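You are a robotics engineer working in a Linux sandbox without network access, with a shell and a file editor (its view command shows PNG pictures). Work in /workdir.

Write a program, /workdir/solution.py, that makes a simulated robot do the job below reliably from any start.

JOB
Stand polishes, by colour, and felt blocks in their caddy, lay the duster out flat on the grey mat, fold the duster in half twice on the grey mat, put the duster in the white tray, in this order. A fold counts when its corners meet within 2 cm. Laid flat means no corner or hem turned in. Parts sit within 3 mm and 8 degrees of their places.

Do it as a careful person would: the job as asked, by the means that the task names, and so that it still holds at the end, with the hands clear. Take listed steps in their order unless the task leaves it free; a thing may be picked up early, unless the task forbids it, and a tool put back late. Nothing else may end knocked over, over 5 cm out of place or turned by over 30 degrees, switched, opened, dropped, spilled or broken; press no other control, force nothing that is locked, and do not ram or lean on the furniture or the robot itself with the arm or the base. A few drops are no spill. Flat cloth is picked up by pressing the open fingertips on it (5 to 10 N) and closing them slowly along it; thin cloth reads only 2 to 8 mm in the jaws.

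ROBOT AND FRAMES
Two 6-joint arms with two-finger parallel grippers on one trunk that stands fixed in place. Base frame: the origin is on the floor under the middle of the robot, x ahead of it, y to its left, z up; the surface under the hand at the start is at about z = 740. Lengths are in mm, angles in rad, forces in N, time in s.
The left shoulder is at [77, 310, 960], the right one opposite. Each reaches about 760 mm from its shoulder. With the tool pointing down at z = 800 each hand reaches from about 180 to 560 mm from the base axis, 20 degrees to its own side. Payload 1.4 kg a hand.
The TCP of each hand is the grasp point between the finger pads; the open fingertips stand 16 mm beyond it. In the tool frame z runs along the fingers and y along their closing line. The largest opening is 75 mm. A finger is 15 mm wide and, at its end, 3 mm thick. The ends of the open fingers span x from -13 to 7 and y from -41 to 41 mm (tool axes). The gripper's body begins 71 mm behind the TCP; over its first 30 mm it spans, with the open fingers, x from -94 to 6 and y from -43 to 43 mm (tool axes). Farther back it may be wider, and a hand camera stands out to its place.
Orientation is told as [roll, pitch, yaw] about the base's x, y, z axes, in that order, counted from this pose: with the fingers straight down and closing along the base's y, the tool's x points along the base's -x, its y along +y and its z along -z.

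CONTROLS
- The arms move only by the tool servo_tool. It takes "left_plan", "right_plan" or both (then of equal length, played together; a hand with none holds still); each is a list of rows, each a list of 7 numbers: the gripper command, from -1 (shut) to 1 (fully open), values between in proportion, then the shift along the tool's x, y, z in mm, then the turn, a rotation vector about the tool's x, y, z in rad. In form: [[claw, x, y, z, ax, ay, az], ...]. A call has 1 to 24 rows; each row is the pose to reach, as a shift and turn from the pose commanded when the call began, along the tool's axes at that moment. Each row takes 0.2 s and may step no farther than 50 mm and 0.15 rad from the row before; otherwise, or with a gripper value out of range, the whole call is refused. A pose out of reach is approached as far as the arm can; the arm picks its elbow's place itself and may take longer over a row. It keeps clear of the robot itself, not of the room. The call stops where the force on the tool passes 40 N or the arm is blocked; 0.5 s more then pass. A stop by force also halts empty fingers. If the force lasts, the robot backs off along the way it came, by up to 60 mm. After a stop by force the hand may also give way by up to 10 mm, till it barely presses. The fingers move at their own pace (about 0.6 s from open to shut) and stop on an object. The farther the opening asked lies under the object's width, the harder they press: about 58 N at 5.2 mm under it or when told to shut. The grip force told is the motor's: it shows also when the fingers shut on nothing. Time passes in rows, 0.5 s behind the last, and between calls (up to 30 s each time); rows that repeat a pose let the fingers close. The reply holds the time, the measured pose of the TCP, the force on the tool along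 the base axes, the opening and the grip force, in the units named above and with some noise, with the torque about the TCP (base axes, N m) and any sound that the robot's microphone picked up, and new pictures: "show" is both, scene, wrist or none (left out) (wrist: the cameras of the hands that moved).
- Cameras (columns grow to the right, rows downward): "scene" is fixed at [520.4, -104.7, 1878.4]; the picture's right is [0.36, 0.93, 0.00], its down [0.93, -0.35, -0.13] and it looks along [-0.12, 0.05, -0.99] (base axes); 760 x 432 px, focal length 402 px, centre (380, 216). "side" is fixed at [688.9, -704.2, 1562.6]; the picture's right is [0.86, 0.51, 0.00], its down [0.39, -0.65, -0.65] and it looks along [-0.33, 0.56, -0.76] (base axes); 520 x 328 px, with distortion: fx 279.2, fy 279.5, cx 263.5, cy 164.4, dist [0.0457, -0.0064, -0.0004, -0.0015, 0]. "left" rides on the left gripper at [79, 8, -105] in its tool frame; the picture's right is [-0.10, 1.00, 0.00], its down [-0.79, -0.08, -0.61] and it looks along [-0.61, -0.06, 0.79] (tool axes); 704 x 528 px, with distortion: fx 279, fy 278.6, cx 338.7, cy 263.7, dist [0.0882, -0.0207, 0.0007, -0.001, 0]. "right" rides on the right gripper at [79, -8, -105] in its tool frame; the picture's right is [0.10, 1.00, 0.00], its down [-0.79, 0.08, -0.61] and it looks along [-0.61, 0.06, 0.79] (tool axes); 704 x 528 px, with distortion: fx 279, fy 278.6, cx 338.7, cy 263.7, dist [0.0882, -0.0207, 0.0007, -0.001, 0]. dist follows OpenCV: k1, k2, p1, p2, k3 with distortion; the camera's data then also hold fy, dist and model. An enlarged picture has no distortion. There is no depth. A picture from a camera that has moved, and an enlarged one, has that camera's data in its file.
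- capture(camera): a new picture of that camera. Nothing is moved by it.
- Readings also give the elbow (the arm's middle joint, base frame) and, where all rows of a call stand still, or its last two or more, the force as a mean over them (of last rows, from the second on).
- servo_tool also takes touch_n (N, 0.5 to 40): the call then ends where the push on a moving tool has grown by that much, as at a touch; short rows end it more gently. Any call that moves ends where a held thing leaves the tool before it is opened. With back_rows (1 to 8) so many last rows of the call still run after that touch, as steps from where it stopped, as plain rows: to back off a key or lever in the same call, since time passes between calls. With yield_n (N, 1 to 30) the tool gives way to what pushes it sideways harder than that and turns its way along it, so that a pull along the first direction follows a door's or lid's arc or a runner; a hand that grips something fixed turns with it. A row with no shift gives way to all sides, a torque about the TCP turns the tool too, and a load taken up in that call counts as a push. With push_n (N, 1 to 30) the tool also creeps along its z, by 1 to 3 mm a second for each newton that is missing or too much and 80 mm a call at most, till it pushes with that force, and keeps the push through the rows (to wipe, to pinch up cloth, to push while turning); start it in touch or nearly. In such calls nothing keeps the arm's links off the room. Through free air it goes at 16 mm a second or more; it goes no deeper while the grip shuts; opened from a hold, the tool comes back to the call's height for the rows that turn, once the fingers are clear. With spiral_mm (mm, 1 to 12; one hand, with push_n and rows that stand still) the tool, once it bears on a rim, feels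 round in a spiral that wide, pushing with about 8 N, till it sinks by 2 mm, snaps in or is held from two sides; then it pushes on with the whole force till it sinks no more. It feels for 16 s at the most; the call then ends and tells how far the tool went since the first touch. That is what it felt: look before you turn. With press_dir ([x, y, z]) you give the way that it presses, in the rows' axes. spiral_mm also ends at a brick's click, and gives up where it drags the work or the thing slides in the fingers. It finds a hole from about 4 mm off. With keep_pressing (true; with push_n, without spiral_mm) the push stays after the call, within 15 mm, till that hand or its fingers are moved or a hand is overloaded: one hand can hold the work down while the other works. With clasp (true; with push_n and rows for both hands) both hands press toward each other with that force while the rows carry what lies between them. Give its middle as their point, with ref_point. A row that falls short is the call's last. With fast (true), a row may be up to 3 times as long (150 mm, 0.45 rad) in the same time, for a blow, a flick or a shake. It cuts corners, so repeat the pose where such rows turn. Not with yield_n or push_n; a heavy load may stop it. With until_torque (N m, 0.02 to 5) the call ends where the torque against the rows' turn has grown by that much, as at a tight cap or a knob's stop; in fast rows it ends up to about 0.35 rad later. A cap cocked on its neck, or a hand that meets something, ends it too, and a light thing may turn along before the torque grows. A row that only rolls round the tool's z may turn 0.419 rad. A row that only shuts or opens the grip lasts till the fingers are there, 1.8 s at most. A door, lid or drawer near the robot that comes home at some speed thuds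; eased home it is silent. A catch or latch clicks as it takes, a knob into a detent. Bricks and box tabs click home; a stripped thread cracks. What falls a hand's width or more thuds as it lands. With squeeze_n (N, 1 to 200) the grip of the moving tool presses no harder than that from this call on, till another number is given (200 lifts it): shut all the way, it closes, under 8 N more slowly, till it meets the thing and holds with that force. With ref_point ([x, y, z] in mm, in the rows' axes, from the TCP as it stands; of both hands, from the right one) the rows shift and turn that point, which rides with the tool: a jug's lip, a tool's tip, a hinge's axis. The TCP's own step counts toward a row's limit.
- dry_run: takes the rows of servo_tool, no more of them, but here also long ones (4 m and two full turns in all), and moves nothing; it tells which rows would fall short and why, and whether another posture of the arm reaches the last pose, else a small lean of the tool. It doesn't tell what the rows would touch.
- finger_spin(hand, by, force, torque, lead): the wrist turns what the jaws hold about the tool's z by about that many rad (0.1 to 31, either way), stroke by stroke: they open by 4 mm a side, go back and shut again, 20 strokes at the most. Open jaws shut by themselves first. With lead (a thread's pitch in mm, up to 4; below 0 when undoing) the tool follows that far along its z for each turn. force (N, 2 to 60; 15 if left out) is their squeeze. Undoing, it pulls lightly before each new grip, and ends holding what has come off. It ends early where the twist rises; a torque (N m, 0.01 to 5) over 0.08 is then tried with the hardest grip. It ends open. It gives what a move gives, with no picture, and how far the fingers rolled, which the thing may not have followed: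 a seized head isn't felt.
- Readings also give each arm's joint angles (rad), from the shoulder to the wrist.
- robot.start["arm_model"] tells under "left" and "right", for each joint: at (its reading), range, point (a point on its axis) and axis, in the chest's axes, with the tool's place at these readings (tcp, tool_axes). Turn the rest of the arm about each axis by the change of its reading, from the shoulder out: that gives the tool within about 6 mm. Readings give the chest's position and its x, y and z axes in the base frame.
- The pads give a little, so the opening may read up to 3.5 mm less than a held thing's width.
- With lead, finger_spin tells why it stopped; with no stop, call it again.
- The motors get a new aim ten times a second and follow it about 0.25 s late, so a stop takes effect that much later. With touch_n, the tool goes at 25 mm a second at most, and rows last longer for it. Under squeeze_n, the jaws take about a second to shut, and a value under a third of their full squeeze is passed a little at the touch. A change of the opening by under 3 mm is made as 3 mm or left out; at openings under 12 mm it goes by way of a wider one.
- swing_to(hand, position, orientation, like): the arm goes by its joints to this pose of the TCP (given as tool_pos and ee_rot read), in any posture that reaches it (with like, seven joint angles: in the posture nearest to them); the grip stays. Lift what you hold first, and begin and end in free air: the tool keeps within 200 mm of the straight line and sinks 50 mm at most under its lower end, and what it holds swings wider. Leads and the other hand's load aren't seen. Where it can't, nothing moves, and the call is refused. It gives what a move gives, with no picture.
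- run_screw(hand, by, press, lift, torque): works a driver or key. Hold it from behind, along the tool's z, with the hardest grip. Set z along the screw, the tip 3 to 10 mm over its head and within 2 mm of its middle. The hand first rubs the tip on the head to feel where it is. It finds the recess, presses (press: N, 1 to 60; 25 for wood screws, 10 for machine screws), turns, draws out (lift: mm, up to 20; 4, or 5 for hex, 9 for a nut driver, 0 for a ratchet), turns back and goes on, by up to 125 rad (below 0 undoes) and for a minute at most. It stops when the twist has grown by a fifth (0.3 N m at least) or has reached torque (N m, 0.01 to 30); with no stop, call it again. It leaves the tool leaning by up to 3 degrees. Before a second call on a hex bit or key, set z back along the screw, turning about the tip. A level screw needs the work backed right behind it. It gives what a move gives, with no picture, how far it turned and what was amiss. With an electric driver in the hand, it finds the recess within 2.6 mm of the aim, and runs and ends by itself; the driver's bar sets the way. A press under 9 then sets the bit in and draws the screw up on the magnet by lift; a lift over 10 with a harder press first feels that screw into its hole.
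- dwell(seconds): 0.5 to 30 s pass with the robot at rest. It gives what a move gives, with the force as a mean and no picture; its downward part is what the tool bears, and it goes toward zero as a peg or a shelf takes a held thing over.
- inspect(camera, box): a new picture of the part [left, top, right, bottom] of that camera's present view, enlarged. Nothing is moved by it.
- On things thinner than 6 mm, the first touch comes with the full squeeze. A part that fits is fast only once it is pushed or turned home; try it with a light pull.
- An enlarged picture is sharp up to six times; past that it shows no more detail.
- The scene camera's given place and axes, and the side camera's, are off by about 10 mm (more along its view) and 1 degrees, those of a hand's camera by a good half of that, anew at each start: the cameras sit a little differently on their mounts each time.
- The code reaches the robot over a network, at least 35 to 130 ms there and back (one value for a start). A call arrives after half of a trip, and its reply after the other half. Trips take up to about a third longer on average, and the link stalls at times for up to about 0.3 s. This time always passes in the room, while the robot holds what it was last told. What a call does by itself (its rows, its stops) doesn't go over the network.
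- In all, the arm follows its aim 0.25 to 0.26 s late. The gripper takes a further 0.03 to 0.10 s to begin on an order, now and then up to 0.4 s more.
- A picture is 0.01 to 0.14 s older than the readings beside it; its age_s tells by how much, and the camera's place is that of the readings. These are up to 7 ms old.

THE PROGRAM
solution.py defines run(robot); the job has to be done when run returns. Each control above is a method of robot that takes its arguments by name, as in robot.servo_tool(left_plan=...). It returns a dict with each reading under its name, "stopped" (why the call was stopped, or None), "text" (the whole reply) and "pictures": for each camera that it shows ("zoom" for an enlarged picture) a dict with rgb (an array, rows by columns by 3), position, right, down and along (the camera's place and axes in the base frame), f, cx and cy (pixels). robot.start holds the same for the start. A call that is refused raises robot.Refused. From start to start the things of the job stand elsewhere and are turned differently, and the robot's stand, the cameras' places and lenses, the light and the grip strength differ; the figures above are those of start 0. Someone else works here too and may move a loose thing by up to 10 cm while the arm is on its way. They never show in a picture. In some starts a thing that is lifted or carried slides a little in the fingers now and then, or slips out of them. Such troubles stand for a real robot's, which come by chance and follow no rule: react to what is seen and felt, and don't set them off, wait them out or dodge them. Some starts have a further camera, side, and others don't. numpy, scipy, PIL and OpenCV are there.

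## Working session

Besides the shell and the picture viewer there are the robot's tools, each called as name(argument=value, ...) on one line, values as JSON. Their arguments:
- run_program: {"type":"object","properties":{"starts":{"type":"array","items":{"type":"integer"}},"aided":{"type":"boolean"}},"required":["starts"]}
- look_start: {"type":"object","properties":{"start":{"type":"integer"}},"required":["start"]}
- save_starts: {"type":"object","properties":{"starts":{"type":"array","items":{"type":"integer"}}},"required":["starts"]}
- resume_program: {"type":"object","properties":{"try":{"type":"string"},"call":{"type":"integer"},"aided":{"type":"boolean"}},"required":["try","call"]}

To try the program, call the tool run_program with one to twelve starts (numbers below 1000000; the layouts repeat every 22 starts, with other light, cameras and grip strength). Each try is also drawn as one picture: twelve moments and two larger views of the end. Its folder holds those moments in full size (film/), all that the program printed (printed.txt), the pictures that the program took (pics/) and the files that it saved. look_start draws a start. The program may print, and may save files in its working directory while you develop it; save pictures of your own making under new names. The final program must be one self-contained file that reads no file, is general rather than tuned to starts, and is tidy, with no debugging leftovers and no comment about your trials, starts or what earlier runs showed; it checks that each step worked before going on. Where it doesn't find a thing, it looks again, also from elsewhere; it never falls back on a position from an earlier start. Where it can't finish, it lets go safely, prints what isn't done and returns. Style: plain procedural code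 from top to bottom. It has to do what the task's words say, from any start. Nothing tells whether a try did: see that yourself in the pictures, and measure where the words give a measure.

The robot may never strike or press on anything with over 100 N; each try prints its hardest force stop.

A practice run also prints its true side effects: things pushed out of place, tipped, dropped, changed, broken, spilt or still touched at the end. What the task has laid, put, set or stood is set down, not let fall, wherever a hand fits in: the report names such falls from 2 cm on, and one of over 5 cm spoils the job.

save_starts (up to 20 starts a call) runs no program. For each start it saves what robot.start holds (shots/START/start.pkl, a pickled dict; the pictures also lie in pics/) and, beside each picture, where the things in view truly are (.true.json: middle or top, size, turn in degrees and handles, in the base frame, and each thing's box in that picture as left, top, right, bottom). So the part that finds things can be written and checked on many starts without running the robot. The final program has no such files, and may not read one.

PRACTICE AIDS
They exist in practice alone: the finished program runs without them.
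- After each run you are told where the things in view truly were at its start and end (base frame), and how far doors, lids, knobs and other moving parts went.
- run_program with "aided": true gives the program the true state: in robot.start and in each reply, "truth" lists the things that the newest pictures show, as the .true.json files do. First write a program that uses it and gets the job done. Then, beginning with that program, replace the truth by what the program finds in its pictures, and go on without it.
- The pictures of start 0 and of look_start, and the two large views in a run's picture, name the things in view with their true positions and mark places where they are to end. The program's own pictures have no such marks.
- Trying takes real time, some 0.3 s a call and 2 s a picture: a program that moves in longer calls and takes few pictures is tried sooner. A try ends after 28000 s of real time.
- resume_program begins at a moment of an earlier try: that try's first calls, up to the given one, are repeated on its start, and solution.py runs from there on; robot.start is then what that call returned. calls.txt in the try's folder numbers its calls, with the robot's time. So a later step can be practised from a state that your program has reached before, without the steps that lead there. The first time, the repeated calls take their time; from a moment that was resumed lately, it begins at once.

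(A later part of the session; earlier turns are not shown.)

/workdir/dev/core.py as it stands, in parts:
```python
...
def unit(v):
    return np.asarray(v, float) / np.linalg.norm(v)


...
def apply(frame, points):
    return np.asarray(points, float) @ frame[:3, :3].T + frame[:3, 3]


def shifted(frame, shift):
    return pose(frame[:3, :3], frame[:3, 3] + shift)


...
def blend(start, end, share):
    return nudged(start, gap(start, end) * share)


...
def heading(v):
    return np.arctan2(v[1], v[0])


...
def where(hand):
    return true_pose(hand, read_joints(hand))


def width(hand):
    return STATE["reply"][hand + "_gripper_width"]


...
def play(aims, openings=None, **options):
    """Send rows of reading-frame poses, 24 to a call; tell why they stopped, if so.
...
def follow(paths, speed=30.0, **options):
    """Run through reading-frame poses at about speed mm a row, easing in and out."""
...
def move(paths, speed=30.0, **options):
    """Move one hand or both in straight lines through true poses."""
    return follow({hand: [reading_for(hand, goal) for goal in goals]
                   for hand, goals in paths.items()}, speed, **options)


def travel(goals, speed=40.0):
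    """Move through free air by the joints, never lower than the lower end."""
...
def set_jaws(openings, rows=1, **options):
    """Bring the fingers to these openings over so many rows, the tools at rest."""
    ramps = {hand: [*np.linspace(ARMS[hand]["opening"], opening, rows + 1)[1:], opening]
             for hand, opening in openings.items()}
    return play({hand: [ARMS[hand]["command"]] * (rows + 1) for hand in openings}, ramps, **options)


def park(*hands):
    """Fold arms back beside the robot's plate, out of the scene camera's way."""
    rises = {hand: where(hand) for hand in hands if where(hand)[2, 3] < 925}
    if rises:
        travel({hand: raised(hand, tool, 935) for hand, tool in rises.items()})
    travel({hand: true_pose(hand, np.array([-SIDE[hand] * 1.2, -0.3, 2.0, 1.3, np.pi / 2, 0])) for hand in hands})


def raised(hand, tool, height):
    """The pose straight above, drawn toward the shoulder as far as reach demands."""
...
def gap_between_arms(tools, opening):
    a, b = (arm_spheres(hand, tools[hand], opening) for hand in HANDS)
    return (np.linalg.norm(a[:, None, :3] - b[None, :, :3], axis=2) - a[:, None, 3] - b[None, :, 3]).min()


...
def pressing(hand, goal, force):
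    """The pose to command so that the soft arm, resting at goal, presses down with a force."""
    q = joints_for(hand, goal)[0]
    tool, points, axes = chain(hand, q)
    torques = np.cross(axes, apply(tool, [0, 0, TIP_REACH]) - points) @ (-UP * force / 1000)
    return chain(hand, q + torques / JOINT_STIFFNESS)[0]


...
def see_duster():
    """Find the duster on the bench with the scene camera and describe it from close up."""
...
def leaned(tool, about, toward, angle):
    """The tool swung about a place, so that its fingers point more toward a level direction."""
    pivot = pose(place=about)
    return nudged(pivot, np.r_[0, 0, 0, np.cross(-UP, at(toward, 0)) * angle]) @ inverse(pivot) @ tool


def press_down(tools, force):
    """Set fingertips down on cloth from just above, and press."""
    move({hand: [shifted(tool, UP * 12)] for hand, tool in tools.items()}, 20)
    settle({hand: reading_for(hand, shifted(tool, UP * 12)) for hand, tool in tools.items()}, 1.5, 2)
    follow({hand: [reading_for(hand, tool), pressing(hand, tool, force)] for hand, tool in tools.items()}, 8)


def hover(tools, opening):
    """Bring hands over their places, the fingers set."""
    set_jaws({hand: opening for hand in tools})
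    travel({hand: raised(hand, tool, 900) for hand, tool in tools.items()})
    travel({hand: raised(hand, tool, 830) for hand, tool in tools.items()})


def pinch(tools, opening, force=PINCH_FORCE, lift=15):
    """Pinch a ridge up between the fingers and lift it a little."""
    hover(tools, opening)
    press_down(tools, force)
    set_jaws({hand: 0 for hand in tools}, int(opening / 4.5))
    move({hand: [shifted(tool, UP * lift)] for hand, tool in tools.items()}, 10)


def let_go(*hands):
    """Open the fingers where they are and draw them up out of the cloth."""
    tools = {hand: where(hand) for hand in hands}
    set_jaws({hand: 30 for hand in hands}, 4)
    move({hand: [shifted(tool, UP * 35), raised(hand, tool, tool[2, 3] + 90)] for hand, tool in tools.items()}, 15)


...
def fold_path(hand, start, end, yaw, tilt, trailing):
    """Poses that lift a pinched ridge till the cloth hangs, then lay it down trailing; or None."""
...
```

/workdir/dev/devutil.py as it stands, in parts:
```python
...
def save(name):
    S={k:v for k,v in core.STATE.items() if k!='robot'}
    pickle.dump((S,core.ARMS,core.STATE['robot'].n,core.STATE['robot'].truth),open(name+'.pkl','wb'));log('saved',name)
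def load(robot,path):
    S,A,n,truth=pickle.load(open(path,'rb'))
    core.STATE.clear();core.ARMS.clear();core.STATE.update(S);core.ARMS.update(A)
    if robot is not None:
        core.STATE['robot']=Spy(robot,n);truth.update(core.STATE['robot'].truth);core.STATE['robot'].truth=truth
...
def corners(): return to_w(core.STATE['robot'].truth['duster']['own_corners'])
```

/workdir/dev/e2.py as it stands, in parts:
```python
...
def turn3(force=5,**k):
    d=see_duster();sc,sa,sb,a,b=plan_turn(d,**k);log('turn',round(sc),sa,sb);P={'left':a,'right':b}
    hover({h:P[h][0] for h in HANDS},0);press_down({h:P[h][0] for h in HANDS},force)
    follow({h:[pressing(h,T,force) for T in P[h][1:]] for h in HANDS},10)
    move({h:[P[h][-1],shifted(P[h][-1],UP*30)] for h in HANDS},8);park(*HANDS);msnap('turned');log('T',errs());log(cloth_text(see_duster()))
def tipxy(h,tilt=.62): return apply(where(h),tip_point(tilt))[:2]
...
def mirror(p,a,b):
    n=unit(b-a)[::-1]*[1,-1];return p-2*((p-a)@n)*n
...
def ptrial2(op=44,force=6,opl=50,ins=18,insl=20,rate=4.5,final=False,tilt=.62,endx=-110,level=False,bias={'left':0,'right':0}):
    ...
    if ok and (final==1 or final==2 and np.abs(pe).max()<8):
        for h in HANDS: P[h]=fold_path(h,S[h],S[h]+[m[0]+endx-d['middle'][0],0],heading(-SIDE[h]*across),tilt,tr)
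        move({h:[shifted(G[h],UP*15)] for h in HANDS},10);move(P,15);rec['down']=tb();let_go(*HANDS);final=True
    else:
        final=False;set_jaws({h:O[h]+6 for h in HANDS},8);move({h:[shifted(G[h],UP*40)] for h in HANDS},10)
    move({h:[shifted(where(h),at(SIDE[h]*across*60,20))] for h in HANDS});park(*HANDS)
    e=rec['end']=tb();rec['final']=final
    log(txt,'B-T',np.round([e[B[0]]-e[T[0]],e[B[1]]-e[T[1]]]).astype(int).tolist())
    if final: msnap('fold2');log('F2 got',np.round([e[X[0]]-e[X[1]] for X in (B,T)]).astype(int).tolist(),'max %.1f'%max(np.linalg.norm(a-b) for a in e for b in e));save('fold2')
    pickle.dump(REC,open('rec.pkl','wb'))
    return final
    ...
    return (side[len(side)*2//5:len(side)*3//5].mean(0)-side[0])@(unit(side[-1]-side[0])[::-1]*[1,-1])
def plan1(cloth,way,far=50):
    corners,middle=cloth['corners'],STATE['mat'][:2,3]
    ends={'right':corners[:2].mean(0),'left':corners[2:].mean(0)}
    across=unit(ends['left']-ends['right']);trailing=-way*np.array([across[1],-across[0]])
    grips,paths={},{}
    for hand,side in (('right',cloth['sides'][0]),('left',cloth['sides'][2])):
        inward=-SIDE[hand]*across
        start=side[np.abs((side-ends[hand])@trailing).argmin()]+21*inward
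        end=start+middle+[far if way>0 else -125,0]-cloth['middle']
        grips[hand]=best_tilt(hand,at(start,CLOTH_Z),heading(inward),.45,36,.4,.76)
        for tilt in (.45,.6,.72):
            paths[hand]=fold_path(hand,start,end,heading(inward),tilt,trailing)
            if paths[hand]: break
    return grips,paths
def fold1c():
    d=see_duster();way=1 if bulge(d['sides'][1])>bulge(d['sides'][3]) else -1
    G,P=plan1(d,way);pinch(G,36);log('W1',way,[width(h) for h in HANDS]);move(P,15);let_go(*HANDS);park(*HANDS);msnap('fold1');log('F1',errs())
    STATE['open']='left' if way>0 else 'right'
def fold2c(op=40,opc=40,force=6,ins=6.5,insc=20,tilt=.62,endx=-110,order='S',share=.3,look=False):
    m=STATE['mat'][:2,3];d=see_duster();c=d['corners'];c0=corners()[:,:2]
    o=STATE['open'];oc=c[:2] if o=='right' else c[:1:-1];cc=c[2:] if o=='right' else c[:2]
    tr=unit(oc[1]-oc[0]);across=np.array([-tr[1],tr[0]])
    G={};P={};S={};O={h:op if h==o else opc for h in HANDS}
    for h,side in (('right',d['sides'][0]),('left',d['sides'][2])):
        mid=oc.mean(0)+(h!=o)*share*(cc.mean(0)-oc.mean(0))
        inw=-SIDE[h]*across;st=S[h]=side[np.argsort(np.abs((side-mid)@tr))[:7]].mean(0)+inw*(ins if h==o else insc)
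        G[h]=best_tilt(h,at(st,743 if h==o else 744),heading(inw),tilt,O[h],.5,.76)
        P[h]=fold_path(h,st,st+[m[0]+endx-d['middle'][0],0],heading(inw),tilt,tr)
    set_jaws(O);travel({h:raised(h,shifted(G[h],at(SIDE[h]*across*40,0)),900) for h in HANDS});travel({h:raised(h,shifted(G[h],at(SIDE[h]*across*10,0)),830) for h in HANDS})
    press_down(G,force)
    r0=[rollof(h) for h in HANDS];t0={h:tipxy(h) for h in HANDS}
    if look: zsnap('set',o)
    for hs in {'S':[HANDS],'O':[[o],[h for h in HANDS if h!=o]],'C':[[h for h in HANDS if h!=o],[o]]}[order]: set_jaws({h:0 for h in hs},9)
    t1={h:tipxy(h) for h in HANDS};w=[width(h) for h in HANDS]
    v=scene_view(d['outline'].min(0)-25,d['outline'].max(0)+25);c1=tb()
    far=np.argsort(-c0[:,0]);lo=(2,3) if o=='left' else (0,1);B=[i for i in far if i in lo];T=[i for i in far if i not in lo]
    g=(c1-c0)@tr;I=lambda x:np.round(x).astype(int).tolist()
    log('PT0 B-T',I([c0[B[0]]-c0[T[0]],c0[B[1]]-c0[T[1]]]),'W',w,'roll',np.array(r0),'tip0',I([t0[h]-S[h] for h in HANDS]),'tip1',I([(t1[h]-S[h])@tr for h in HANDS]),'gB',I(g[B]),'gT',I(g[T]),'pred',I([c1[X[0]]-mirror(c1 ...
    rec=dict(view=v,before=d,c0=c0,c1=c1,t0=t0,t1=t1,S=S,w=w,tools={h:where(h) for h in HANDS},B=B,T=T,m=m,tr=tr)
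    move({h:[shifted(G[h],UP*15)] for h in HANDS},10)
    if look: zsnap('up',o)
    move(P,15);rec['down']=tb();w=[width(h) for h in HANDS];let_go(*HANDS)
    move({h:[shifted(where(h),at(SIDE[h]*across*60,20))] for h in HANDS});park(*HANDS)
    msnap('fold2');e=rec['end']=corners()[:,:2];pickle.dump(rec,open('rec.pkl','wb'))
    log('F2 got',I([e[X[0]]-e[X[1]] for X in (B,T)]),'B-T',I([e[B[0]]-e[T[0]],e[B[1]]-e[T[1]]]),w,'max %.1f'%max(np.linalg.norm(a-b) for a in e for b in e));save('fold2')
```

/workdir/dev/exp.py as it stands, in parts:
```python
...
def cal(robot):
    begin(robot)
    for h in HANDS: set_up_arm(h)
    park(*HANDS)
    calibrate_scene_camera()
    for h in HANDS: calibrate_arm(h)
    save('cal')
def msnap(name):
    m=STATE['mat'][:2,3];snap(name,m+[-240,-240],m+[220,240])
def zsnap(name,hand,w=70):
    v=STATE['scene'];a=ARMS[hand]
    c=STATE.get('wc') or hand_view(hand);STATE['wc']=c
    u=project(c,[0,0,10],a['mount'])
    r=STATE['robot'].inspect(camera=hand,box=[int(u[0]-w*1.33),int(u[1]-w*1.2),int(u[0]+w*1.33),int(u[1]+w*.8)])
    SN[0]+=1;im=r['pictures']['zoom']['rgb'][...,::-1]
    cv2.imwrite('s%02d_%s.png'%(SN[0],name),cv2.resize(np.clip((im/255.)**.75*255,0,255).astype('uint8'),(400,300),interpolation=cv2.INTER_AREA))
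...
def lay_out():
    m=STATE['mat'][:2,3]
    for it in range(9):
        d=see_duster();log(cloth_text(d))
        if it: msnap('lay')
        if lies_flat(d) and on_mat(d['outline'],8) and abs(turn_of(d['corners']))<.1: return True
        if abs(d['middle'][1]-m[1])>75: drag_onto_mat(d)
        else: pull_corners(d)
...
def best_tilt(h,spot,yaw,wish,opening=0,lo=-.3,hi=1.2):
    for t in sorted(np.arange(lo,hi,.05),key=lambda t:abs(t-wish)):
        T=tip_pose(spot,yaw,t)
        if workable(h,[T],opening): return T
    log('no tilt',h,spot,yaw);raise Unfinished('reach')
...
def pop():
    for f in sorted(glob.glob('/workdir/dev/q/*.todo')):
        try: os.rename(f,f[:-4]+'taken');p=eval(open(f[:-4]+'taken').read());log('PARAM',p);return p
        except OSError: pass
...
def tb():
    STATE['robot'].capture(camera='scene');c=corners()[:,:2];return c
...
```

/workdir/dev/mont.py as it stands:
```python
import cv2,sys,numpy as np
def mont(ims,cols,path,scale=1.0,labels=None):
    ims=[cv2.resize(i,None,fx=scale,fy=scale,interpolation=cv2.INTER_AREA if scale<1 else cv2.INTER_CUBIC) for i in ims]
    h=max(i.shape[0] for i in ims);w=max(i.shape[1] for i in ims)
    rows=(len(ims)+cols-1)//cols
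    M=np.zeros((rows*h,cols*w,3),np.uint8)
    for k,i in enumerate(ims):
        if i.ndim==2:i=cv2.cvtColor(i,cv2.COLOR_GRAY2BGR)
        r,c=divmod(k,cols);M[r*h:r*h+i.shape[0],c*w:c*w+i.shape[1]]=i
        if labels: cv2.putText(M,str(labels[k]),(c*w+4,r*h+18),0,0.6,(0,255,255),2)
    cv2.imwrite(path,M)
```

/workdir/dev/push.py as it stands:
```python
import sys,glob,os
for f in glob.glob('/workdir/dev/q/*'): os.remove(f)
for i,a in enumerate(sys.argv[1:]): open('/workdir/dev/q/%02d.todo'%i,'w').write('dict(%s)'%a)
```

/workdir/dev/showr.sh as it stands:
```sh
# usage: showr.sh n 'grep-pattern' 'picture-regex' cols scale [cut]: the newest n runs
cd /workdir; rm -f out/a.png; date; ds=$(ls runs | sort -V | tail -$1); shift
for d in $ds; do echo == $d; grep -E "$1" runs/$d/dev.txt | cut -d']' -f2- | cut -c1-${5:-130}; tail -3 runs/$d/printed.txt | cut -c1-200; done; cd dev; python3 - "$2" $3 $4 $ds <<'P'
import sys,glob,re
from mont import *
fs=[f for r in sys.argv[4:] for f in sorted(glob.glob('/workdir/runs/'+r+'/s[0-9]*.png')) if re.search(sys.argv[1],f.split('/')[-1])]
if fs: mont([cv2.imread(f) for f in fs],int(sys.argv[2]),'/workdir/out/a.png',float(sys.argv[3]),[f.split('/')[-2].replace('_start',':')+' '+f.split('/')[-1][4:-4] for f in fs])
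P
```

View /workdir/out/a.png

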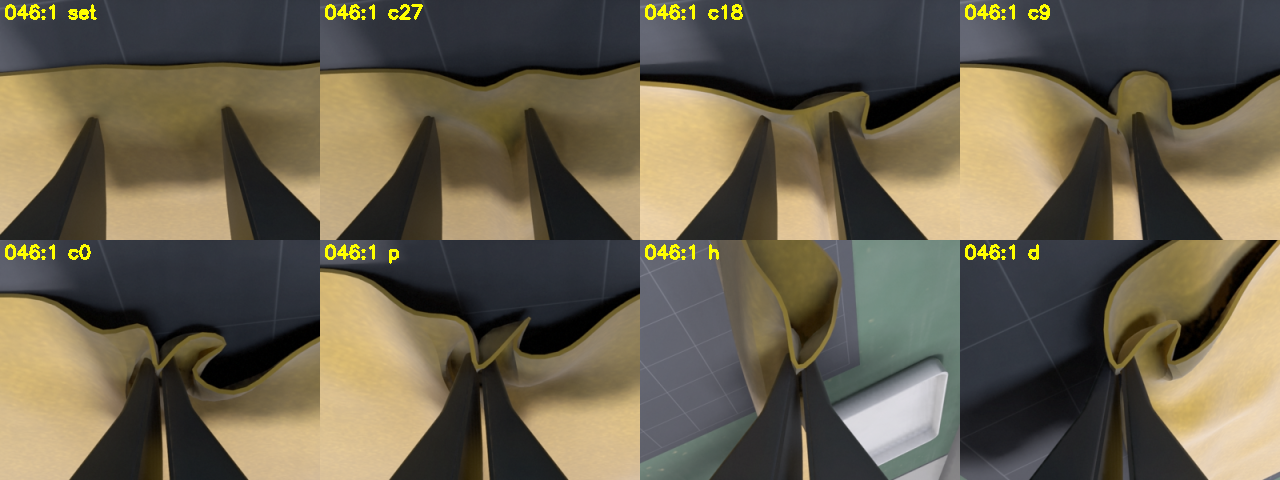

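```bash
cd /workdir/dev; python3 - <<'E'
s=open('e2.py').read()
s=s.replace("def plan1(cloth,way,far=50):","def plan1(cloth,way,far=50,inset=8,wish=.55):")
s=s.replace("start=side[np.abs((side-ends[hand])@trailing).argmin()]+21*inward","start=side[np.argsort(np.abs((side-ends[hand])@trailing))[:7]].mean(0)+inset*inward")
s=s.replace("heading(inward),.45,36,.4,.76)","heading(inward),wish,36,.4,.76)").replace("for tilt in (.45,.6,.72):","for tilt in (wish,.65,.72,.45):")
s=s.replace("""    G,P=plan1(d,way);pinch(G,36);log('W1',way,[width(h) for h in HANDS]);move(P,15)""","""    G,P=plan1(d,way);c0=corners();hover(G,36);press_down(G,7);F=[STATE['reply'][h+'_force'][2] for h in HANDS];t0=[tipxy(h)-apply(G[h],[7,0,16])[:2] for h in HANDS]
    set_jaws({h:0 for h in HANDS},8);tb();g=(corners()-c0)[:,0];move({h:[shifted(G[h],UP*15)] for h in HANDS},10)
    log('W1',way,[width(h) for h in HANDS],'F',F,'tip',np.round(t0).astype(int).tolist(),'g',g.round());move(P,15)""")
s=s.replace("if look: zsnap('up',o)","if look: zsnap('up',o);STATE['wc']=None;zsnap('upc',[h for h in HANDS if h!=o][0]);STATE['wc']=None").replace("    if look: zsnap('set',o)\n","")
s=s.replace("""log('F2 got',""","""log('F2 down',I([rec['down'][X[0]]-rec['down'][X[1]] for X in (B,T)]),'got',""")
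open('e2.py','w').write(s)
E
cd ..; cat > solution.py <<'E'
import sys,os; sys.path.insert(0,'/workdir/dev')
from e2 import *
def run(robot):
    s=int(os.getcwd().split('start')[-1])
    cal(robot)
    if not lay_out(): return
    save('laid')
    fold1c();save('fold1')
    turn3();save('turned')
    fold2c(look=True,insc=8 if s in (1,3,11,16) else 13)
E
```

```text
(no output)
```

run_program(starts=[1,2,3,5,11,15,16,17], aided=true)

```text
start 1: the program ran to its end; ended at 300 s after 156 calls; force stops 1, the hardest at 40 N; side effects: none; picture: runs/047_start1/film.png
truly, at the start (base frame, mm): polish caddy middle [568.0, 323.0, 757.0], turned -109.0 degrees; coarse polish middle [425.0, 316.0, 786.0], turned 13.0 degrees; medium polish middle [385.0, 208.0, 786.0], turned 0.0 degrees; fine polish middle [366.0, 272.0, 786.0], turned -140.0 degrees; felt block middle [437.0, 439.0, 772.0], turned -112.0 degrees; felt block middle [294.0, 265.0, 772.0], turned 75.0 degrees; duster middle [391.0, -354.0, 740.0], its own corners [[244.0, -189.0, 735.0], [239.0, -490.0, 716.0], [530.0, -512.0, 741.0], [546.0, -211.0, 745.0]], 100% lying open; grey mat top [475.0, -30.0, 742.0], turned -90.0 degrees; white tray top [661.0, -379.0, 744.0], turned -86.0 degrees; tray middle [661.0, -379.0, 752.0], turned -86.0 degrees
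truly, at the end (base frame, mm): polish caddy middle [568.0, 323.0, 757.0], turned -109.0 degrees; coarse polish middle [425.0, 316.0, 786.0], turned 13.0 degrees; medium polish middle [383.0, 210.0, 786.0], turned 5.0 degrees; fine polish middle [366.0, 272.0, 786.0], turned -140.0 degrees; felt block middle [437.0, 439.0, 772.0], turned -112.0 degrees; felt block middle [294.0, 265.0, 772.0], turned 75.0 degrees; duster middle [426.0, 31.0, 748.0], its own corners [[502.0, 105.0, 747.0], [489.0, 102.0, 743.0], [503.0, 98.0, 743.0], [503.0, 96.0, 745.0]], 27% lying open; grey mat top [475.0, -30.0, 742.0], turned -90.0 degrees; white tray top [661.0, -379.0, 744.0], turned -86.0 degrees

start 2: the program ran to its end; ended at 281 s after 159 calls; force stops 0; side effects: none; picture: runs/047_start2/film.png
truly, at the start (base frame, mm): polish caddy middle [528.0, 469.0, 757.0], turned -79.0 degrees; coarse polish middle [329.0, 467.0, 786.0], turned -139.0 degrees; medium polish middle [348.0, 402.0, 786.0], turned 11.0 degrees; fine polish middle [424.0, 612.0, 786.0], turned 8.0 degrees; felt block middle [352.0, 632.0, 772.0], turned 163.0 degrees; felt block middle [259.0, 403.0, 772.0], turned 5.0 degrees; duster middle [345.0, -204.0, 741.0], its own corners [[193.0, -43.0, 736.0], [187.0, -345.0, 730.0], [488.0, -359.0, 741.0], [496.0, -57.0, 746.0]], 100% lying open; grey mat top [425.0, 120.0, 742.0], turned -90.0 degrees; white tray top [633.0, -188.0, 744.0], turned -73.0 degrees; tray middle [633.0, -188.0, 752.0], turned -73.0 degrees
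truly, at the end (base frame, mm): polish caddy middle [528.0, 469.0, 757.0], turned -79.0 degrees; coarse polish middle [329.0, 467.0, 786.0], turned -139.0 degrees; medium polish middle [348.0, 402.0, 786.0], turned 11.0 degrees; fine polish middle [424.0, 612.0, 786.0], turned 8.0 degrees; felt block middle [352.0, 632.0, 772.0], turned 163.0 degrees; felt block middle [259.0, 403.0, 772.0], turned 5.0 degrees; duster middle [371.0, 45.0, 748.0], its own corners [[468.0, 91.0, 743.0], [422.0, 119.0, 743.0], [443.0, 119.0, 743.0], [444.0, 118.0, 745.0]], 28% lying open; grey mat top [425.0, 120.0, 742.0], turned -90.0 degrees; white tray top [633.0, -188.0, 744.0], turned -73.0 degrees

start 3: the program ran to its end; ended at 286 s after 157 calls; force stops 0; side effects: none; picture: runs/047_start3/film.png
truly, at the start (base frame, mm): polish caddy middle [589.0, 420.0, 757.0], turned 112.0 degrees; coarse polish middle [455.0, 392.0, 786.0], turned -70.0 degrees; medium polish middle [458.0, 278.0, 787.0], turned 126.0 degrees; fine polish middle [385.0, 570.0, 786.0], turned -64.0 degrees; felt block middle [318.0, 472.0, 772.0], turned 108.0 degrees; felt block middle [353.0, 387.0, 772.0], turned -59.0 degrees; duster middle [388.0, -279.0, 740.0], its own corners [[237.0, -125.0, 720.0], [238.0, -426.0, 728.0], [538.0, -427.0, 741.0], [533.0, -125.0, 742.0]], 100% lying open; grey mat top [475.0, 70.0, 742.0], turned -90.0 degrees; white tray top [687.0, -272.0, 744.0], turned -82.0 degrees
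truly, at the end (base frame, mm): polish caddy middle [589.0, 420.0, 757.0], turned 112.0 degrees; coarse polish middle [455.0, 392.0, 786.0], turned -70.0 degrees; medium polish middle [458.0, 278.0, 787.0], turned 127.0 degrees; fine polish middle [385.0, 570.0, 786.0], turned -64.0 degrees; felt block middle [318.0, 472.0, 772.0], turned 108.0 degrees; felt block middle [353.0, 387.0, 772.0], turned -59.0 degrees; duster middle [457.0, 60.0, 744.0], its own corners [[609.0, 139.0, 745.0], [306.0, 125.0, 744.0], [305.0, 121.0, 743.0], [606.0, 137.0, 743.0]], 53% lying open; grey mat top [475.0, 70.0, 742.0], turned -90.0 degrees; white tray top [687.0, -272.0, 744.0], turned -82.0 degrees

start 5: the program ran to its end; ended at 292 s after 158 calls; force stops 0; side effects: none; picture: runs/047_start5/film.png
truly, at the start (base frame, mm): polish caddy middle [496.0, 501.0, 757.0], turned -97.0 degrees; coarse polish middle [398.0, 559.0, 786.0], turned 70.0 degrees; medium polish middle [373.0, 433.0, 786.0], turned 101.0 degrees; fine polish middle [336.0, 500.0, 786.0], turned -142.0 degrees; felt block middle [281.0, 608.0, 772.0], turned -58.0 degrees; felt block middle [265.0, 412.0, 772.0], turned -84.0 degrees; duster middle [357.0, -162.0, 741.0], its own corners [[203.0, -3.0, 741.0], [199.0, -304.0, 741.0], [503.0, -314.0, 741.0], [506.0, -14.0, 744.0]], 100% lying open; grey mat top [425.0, 170.0, 742.0], turned -90.0 degrees; white tray top [615.0, -155.0, 744.0], turned -88.0 degrees; tray middle [615.0, -155.0, 752.0], turned -88.0 degrees
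truly, at the end (base frame, mm): polish caddy middle [496.0, 501.0, 757.0], turned -97.0 degrees; coarse polish middle [398.0, 559.0, 786.0], turned 70.0 degrees; medium polish middle [373.0, 433.0, 786.0], turned 101.0 degrees; fine polish middle [336.0, 500.0, 786.0], turned -142.0 degrees; felt block middle [281.0, 608.0, 772.0], turned -58.0 degrees; felt block middle [265.0, 412.0, 772.0], turned -84.0 degrees; duster middle [379.0, 106.0, 747.0], its own corners [[452.0, 186.0, 747.0], [438.0, 179.0, 743.0], [453.0, 173.0, 743.0], [453.0, 176.0, 744.0]], 27% lying open; grey mat top [425.0, 170.0, 742.0], turned -90.0 degrees; white tray top [615.0, -155.0, 744.0], turned -88.0 degrees

start 11: the program ran to its end; ended at 285 s after 155 calls; force stops 0; side effects: none; picture: runs/047_start11/film.png
truly, at the start (base frame, mm): polish caddy middle [552.0, 415.0, 757.0], turned 69.0 degrees; coarse polish middle [384.0, 261.0, 786.0], turned 53.0 degrees; medium polish middle [501.0, 232.0, 786.0], turned 94.0 degrees; fine polish middle [396.0, 328.0, 786.0], turned -80.0 degrees; felt block middle [312.0, 366.0, 772.0], turned 100.0 degrees; felt block middle [329.0, 229.0, 772.0], turned 177.0 degrees; duster middle [390.0, -365.0, 740.0], its own corners [[238.0, -207.0, 728.0], [237.0, -509.0, 727.0], [537.0, -516.0, 741.0], [538.0, -214.0, 744.0]], 100% lying open; grey mat top [475.0, -30.0, 742.0], turned -90.0 degrees; white tray top [663.0, -352.0, 744.0], turned -90.0 degrees
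truly, at the end (base frame, mm): polish caddy middle [552.0, 415.0, 757.0], turned 69.0 degrees; coarse polish middle [342.0, 315.0, 756.0], turned -112.0 degrees; medium polish middle [501.0, 232.0, 786.0], turned 94.0 degrees; fine polish middle [397.0, 329.0, 786.0], turned -80.0 degrees; felt block middle [312.0, 366.0, 772.0], turned 100.0 degrees; felt block middle [329.0, 229.0, 772.0], turned 177.0 degrees; duster middle [435.0, 37.0, 748.0], its own corners [[525.0, 87.0, 745.0], [500.0, 110.0, 743.0], [529.0, 92.0, 743.0], [509.0, 96.0, 745.0]], 27% lying open; grey mat top [475.0, -30.0, 742.0], turned -90.0 degrees; white tray top [663.0, -352.0, 744.0], turned -90.0 degrees

start 15: the program ran to its end; ended at 274 s after 157 calls; force stops 0; side effects: none; picture: runs/047_start15/film.png
truly, at the start (base frame, mm): polish caddy middle [541.0, 361.0, 757.0], turned 87.0 degrees; coarse polish middle [432.0, 414.0, 786.0], turned -63.0 degrees; medium polish middle [353.0, 265.0, 786.0], turned 44.0 degrees; fine polish middle [367.0, 396.0, 786.0], turned 45.0 degrees; felt block middle [357.0, 524.0, 772.0], turned 155.0 degrees; felt block middle [280.0, 295.0, 772.0], turned 79.0 degrees; duster middle [352.0, -344.0, 741.0], its own corners [[195.0, -187.0, 740.0], [196.0, -489.0, 740.0], [500.0, -494.0, 741.0], [499.0, -192.0, 742.0]], 100% lying open; grey mat top [425.0, 20.0, 742.0], turned -90.0 degrees; white tray top [654.0, -319.0, 744.0], turned -93.0 degrees
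truly, at the end (base frame, mm): polish caddy middle [541.0, 361.0, 757.0], turned 87.0 degrees; coarse polish middle [432.0, 414.0, 786.0], turned -63.0 degrees; medium polish middle [353.0, 265.0, 786.0], turned 44.0 degrees; fine polish middle [367.0, 396.0, 786.0], turned 45.0 degrees; felt block middle [357.0, 524.0, 772.0], turned 155.0 degrees; felt block middle [280.0, 295.0, 772.0], turned 79.0 degrees; duster middle [377.0, 58.0, 748.0], its own corners [[448.0, 141.0, 746.0], [437.0, 119.0, 743.0], [450.0, 120.0, 744.0], [449.0, 140.0, 743.0]], 27% lying open; grey mat top [425.0, 20.0, 742.0], turned -90.0 degrees; white tray top [654.0, -319.0, 744.0], turned -93.0 degrees

start 16: the program ran to its end; ended at 311 s after 170 calls; force stops 0; side effects: none; picture: runs/047_start16/film.png
truly, at the start (base frame, mm): polish caddy middle [532.0, 384.0, 757.0], turned -87.0 degrees; coarse polish middle [416.0, 338.0, 786.0], turned 100.0 degrees; medium polish middle [412.0, 267.0, 786.0], turned 71.0 degrees; fine polish middle [465.0, 550.0, 786.0], turned 46.0 degrees; felt block middle [344.0, 400.0, 772.0], turned -5.0 degrees; felt block middle [249.0, 352.0, 772.0], turned 44.0 degrees; duster middle [346.0, -309.0, 741.0], its own corners [[185.0, -161.0, 726.0], [198.0, -463.0, 741.0], [502.0, -451.0, 741.0], [484.0, -150.0, 746.0]], 100% lying open; grey mat top [425.0, 20.0, 742.0], turned -90.0 degrees; white tray top [610.0, -291.0, 744.0], turned -83.0 degrees
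truly, at the end (base frame, mm): polish caddy middle [532.0, 384.0, 757.0], turned -87.0 degrees; coarse polish middle [416.0, 338.0, 786.0], turned 100.0 degrees; medium polish middle [413.0, 268.0, 786.0], turned 72.0 degrees; fine polish middle [465.0, 550.0, 786.0], turned 46.0 degrees; felt block middle [344.0, 400.0, 772.0], turned -5.0 degrees; felt block middle [249.0, 352.0, 772.0], turned 44.0 degrees; duster middle [402.0, 17.0, 755.0], its own corners [[488.0, 38.0, 753.0], [416.0, 14.0, 743.0], [411.0, -10.0, 743.0], [501.0, -36.0, 749.0]], 24% lying open; grey mat top [425.0, 20.0, 742.0], turned -90.0 degrees; white tray top [610.0, -291.0, 744.0], turned -83.0 degrees

start 17: the program ran to its end; ended at 303 s after 165 calls; force stops 0; side effects: none; picture: runs/047_start17/film.png
truly, at the start (base frame, mm): polish caddy middle [547.0, 505.0, 757.0], turned -78.0 degrees; coarse polish middle [371.0, 515.0, 786.0], turned 88.0 degrees; medium polish middle [374.0, 378.0, 786.0], turned -178.0 degrees; fine polish middle [378.0, 587.0, 786.0], turned -29.0 degrees; felt block middle [310.0, 519.0, 772.0], turned -108.0 degrees; felt block middle [445.0, 428.0, 772.0], turned -136.0 degrees; duster middle [393.0, -177.0, 740.0], its own corners [[241.0, -16.0, 735.0], [237.0, -318.0, 727.0], [537.0, -331.0, 741.0], [543.0, -30.0, 742.0]], 100% lying open; grey mat top [475.0, 170.0, 742.0], turned -90.0 degrees; white tray top [660.0, -178.0, 744.0], turned -83.0 degrees
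truly, at the end (base frame, mm): polish caddy middle [547.0, 505.0, 757.0], turned -78.0 degrees; coarse polish middle [371.0, 515.0, 786.0], turned 88.0 degrees; medium polish middle [374.0, 378.0, 786.0], turned -178.0 degrees; fine polish middle [378.0, 587.0, 786.0], turned -29.0 degrees; felt block middle [310.0, 519.0, 772.0], turned -108.0 degrees; felt block middle [445.0, 428.0, 772.0], turned -136.0 degrees; duster middle [421.0, 109.0, 749.0], its own corners [[500.0, 175.0, 747.0], [463.0, 187.0, 743.0], [465.0, 183.0, 743.0], [493.0, 184.0, 744.0]], 26% lying open; grey mat top [475.0, 170.0, 742.0], turned -90.0 degrees; white tray top [660.0, -178.0, 744.0], turned -83.0 degrees
```

```bash
cd /workdir/dev; bash showr.sh 8 'W1|PT|F2|stopped' 'fold1|up|fold2' 8 .5 210
```

```text
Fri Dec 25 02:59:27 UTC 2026
== 047_start1
 W1 1 [2.1, 2.1] F [8.8, 7.6] tip [[0, 3], [-1, 0]] g [ 19.  18. -18. -18.]
 call 108 servo_tool stopped: stopped in row 15 (right hand): the force on the tool passed its limit at 40 N (the readings are from after the stop); the commanded pose is now the measured one []
 PT0 B-T [[-5, -7], [-5, -1]] W [2.4, 1.8] roll [-0.1 -1. ] tip0 [[0, 2], [-3, -3]] tip1 [0, -4] gB [-16, 18] gT [-14, 14] pred [[-5, 3], [3, 13]]
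 F2 down [[-1, -2], [12, 2]] got [[0, -2], [13, 3]] B-T [[1, -9], [14, -4]] [2.4, 1.8] max 15.2
== 047_start2
 W1 1 [2.0, 2.0] F [7.1, 8.4] tip [[0, 3], [-1, -2]] g [ 39.  17. -18. -19.]
 call 141 servo_tool stopped: stopped in row 8 (right hand): the held thing left the tool; the commanded pose is now the measured one []
 PT0 B-T [[-17, 15], [-16, -3]] W [1.7, 2.0] roll [-0.   0.3] tip0 [[0, 1], [1, 1]] tip1 [1, 2] gB [-14, 12] gT [-15, 8] pred [[-4, 9], [24, -8]]
 F2 down [[0, -2], [48, -29]] got [[1, -1], [46, -28]] B-T [[-24, 27], [21, 0]] [1.7, 2.0] max 53.9
== 047_start3
 W1 1 [2.0, 2.0] F [7.5, 7.2] tip [[-2, 0], [-1, -1]] g [ 16.  18. -20. -18.]
 PT0 B-T [[-3, -2], [-2, -3]] W [0.0, 0.0] roll [ 4.3 -0.2] tip0 [[15, 25], [-1, -2]] tip1 [17, -1] gB [0, -1] gT [0, -1] pred [[-30, 39], [-26, 38]]
 F2 down [[301, 17], [302, 16]] got [[301, 16], [303, 14]] B-T [[-3, -2], [-1, -4]] [0.0, 0.0] max 304.5
== 047_start5
 W1 1 [2.0, 2.0] F [7.9, 8.4] tip [[1, 2], [-1, 0]] g [ 18.  18. -18. -14.]
 PT0 B-T [[-5, -7], [-4, -4]] W [3.4, 2.0] roll [-0.3  0.3] tip0 [[-1, 1], [1, -2]] tip1 [1, 0] gB [-15, 19] gT [-13, 16] pred [[-6, 4], [2, 8]]
 F2 down [[0, 3], [14, 7]] got [[0, 3], [14, 7]] B-T [[1, -10], [15, -6]] [3.4, 2.0] max 16.2
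== 047_start11
 W1 1 [2.1, 2.1] F [9.4, 6.4] tip [[-1, 2], [-1, 1]] g [ 16.  19. -18. -17.]
 PT0 B-T [[-7, -5], [-5, -3]] W [2.7, 3.2] roll [-0.5 -0.3] tip0 [[-3, 0], [-2, -2]] tip1 [-1, -2] gB [-31, 21] gT [-21, 22] pred [[-23, -7], [0, -10]]
 F2 down [[-21, 4], [22, -25]] got [[-20, 4], [25, -23]] B-T [[-16, 9], [29, -18]] [2.5, 1.7] max 34.1
== 047_start15
 W1 1 [1.9, 1.9] F [8.9, 9.3] tip [[0, 1], [0, -2]] g [ 17.  18. -17. -16.]
 call 139 servo_tool stopped: stopped in row 7 (right hand): the held thing left the tool; the commanded pose is now the measured one []
 PT0 B-T [[-5, -5], [-4, -2]] W [3.0, 1.9] roll [-0.1 -0. ] tip0 [[-1, 0], [0, -1]] tip1 [1, 3] gB [-11, 20] gT [-13, 17] pred [[1, -2], [4, 8]]
 F2 down [[-1, 19], [8, 20]] got [[-1, 20], [11, 22]] B-T [[1, -1], [13, 1]] [2.7, 1.9] max 24.6
== 047_start16
 W1 1 [2.4, 2.4] F [9.8, 11.5] tip [[-1, 1], [-1, 1]] g [ 20.  20. -19. -18.]
 call 153 servo_tool stopped: stopped in row 7 (right hand): the held thing left the tool; the commanded pose is now the measured one []
 PT0 B-T [[-5, -4], [-4, -1]] W [0.0, 1.7] roll [ 3.3 -0. ] tip0 [[12, 7], [0, -1]] tip1 [10, 0] gB [-1, -2] gT [-1, 1] pred [[-23, 32], [-11, 35]]
 F2 down [[89, -25], [69, 23]] got [[90, -26], [72, 24]] B-T [[13, -74], [-5, -24]] [0.0, 1.7] max 98.6
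== 047_start17
 W1 1 [2.4, 2.5] F [8.1, 7.6] tip [[0, 1], [-1, -2]] g [ 16.  17. -17. -21.]
 PT0 B-T [[-4, -6], [-4, 0]] W [2.0, 2.0] roll [-0.2 -0.4] tip0 [[-1, 1], [-1, -2]] tip1 [0, -1] gB [-17, 16] gT [-26, 24] pred [[-6, -10], [1, -3]]
 F2 down [[27, 1], [40, -14]] got [[28, 1], [37, -12]] B-T [[-7, 9], [2, -4]] [2.0, 2.1] max 38.9
```

View /workdir/out/a.png

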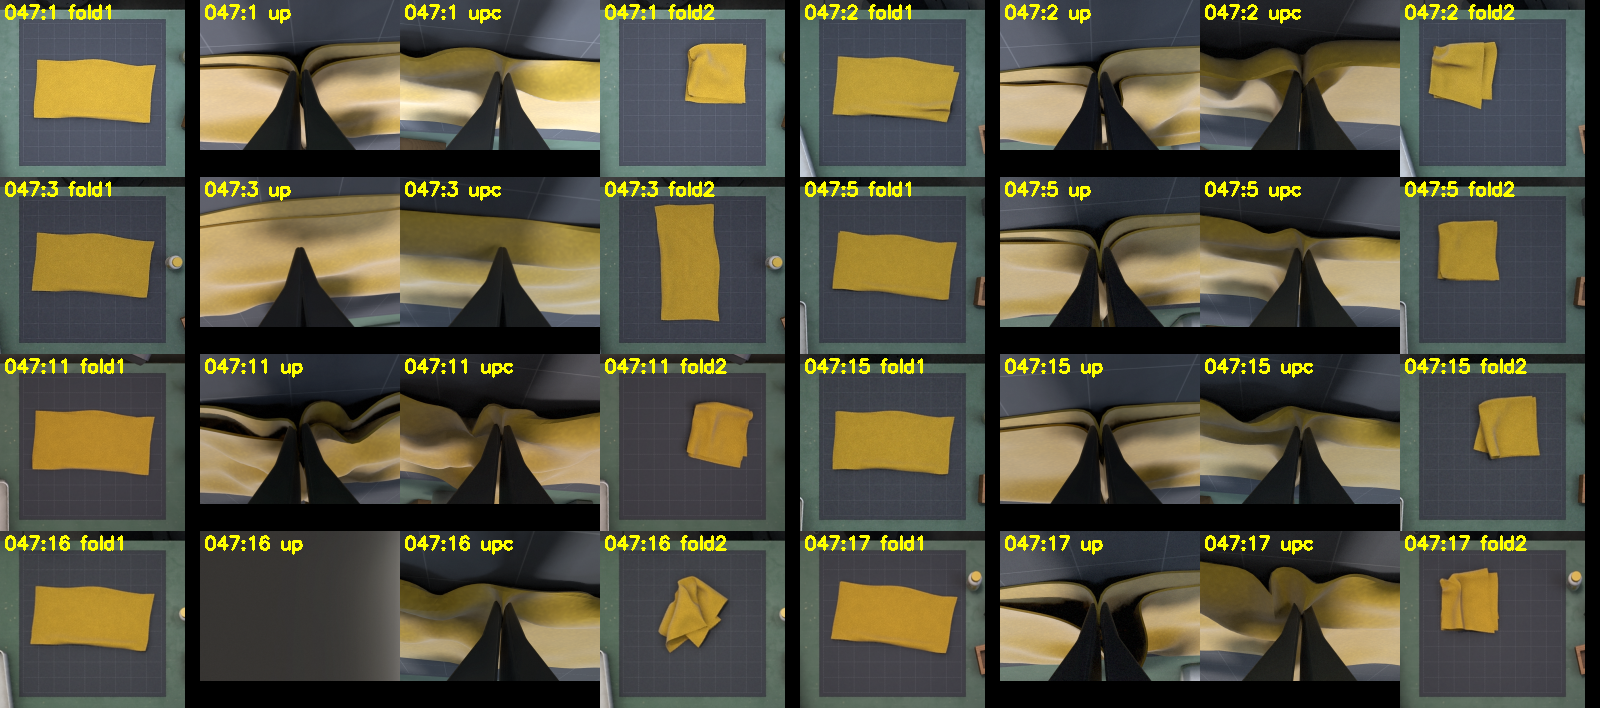

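```bash
cd /workdir/dev; grep -h "saved turned" ../runs/047_start{1,5,15,17}/dev.txt; cat >> e2.py <<'E'
def fold2d(s,op=40,opc=40,force=6,fc=6,ins=6.5,insc=20,tilt=.62,tc=.62,endx=-110,order='S',share=.3,kind='along',bias=3,spread=0,rollin=0,look=True):
    m=STATE['mat'][:2,3];d=see_duster();c=d['corners'];c0=corners()[:,:2]
    o=STATE['open'];k=[h for h in HANDS if h!=o][0];oc=c[:2] if o=='right' else c[:1:-1];cc=c[2:] if o=='right' else c[:2]
    tr=unit(oc[1]-oc[0]);across=np.array([-tr[1],tr[0]])
    G={};G1={};P={};S={};O={o:op,k:opc};F={o:force,k:fc}
    for h,side in (('right',d['sides'][0]),('left',d['sides'][2])):
        mid=oc.mean(0)+(h!=o)*share*(cc.mean(0)-oc.mean(0))+tr*bias
        inw=-SIDE[h]*across;st=S[h]=side[np.argsort(np.abs((side-mid)@tr))[:7]].mean(0)+inw*(ins if h==o else insc)
        en=st+[m[0]+endx-d['middle'][0],0]
        if h==k and kind=='across':
            c_=at(st-inw*opc/2,744.3);G[h]=leaned(best_tilt(h,c_,heading(tr),tc,opc,.2,.76),c_,inw,-.02);G1[h]=shifted(G[h],at(inw*(opc/2-1),0))
            P[h]=fold_path(h,st-inw*spread,en-inw*spread,heading(tr),.3,tr)
            P[h]=[leaned(T,apply(T,[0,0,16]),inw,rollin*min(1,(i+1)/3)) for i,T in enumerate(P[h])]
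        else:
            t=tilt if h==o else tc
            G[h]=G1[h]=best_tilt(h,at(st,743 if h==o else 744),heading(inw),t,O[h],.3,.76)
            P[h]=fold_path(h,st-inw*spread*(h==k),en-inw*spread*(h==k),heading(inw),t,tr)
    log('gap',round(gap_between_arms(G,40)),[round(gap_between_arms({h:P[h][i] for h in HANDS},0)) for i in (3,9)])
    set_jaws(O);travel({h:raised(h,shifted(G[h],at(SIDE[h]*across*40,0)),900) for h in HANDS});travel({h:raised(h,shifted(G[h],at(SIDE[h]*across*10,0)),830) for h in HANDS})
    press_down(G,force)
    if fc!=force: follow({k:[pressing(k,G[k],fc)]},8)
    for hs in {'S':[HANDS],'O':[[o],[k]],'C':[[k],[o]]}[order]:
        n=int(max(O[h] for h in hs)/4.5);u=np.r_[np.linspace(0,1,n+1)[1:],1]
        play({h:[blend(pressing(h,G[h],F[h]),pressing(h,G1[h],F[h]),x) for x in u] for h in hs},{h:O[h]*(1-u) for h in hs})
    t1={h:tipxy(h) for h in HANDS};w=[width(h) for h in HANDS];c1=tb()
    far=np.argsort(-c0[:,0]);lo=(2,3) if o=='left' else (0,1);B=[i for i in far if i in lo];T=[i for i in far if i not in lo]
    g=(c1-c0)@tr;I=lambda x:np.round(x).astype(int).tolist()
    log('PT W',w,'gB',I(g[B]),'gT',I(g[T]),'pred',I([c1[X[0]]-mirror(c1[X[1]],t1['left'],t1['right']) for X in (B,T)]))
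    move({h:[shifted(G1[h],UP*15)] for h in HANDS},10)
    if look: zsnap('upc',k);STATE['wc']=None
    move({h:P[h][:4] for h in HANDS},15);tb();z=corners()[:,2]
    if look: zsnap('hang',k);STATE['wc']=None
    move({h:P[h][4:] for h in HANDS},15);w=[width(h) for h in HANDS]
    if look: zsnap('down',k);STATE['wc']=None
    let_go(*HANDS)
    move({h:[shifted(where(h),at(SIDE[h]*across*60,20))] for h in HANDS});park(*HANDS)
    msnap('fold2');e=corners()[:,:2]
    log('F2 hang',I([z[X[0]]-z[X[1]] for X in (B,T)]),'got',I([e[X[0]]-e[X[1]] for X in (B,T)]),w,'max %.1f'%max(np.linalg.norm(a-b) for a in e for b in e));save('fold2')
E
cd ..; cat > solution.py <<'E'
import sys,os; sys.path.insert(0,'/workdir/dev')
from e2 import *
def run(robot):
    p=pop();load(robot,'/workdir/runs/047_start%d/turned.pkl'%p['s'])
    fold2d(**p)
E
cd dev; python3 push.py "s=17,kind='across',opc=34,insc=18,tc=.45,order='C'" "s=17,opc=64,insc=15,order='C',fc=8" "s=17,opc=30,insc=45,tc=.72,tilt=.72"
```

```text
[130 256] saved turned
[130 238] saved turned
[129 230] saved turned
[140 260] saved turned
```

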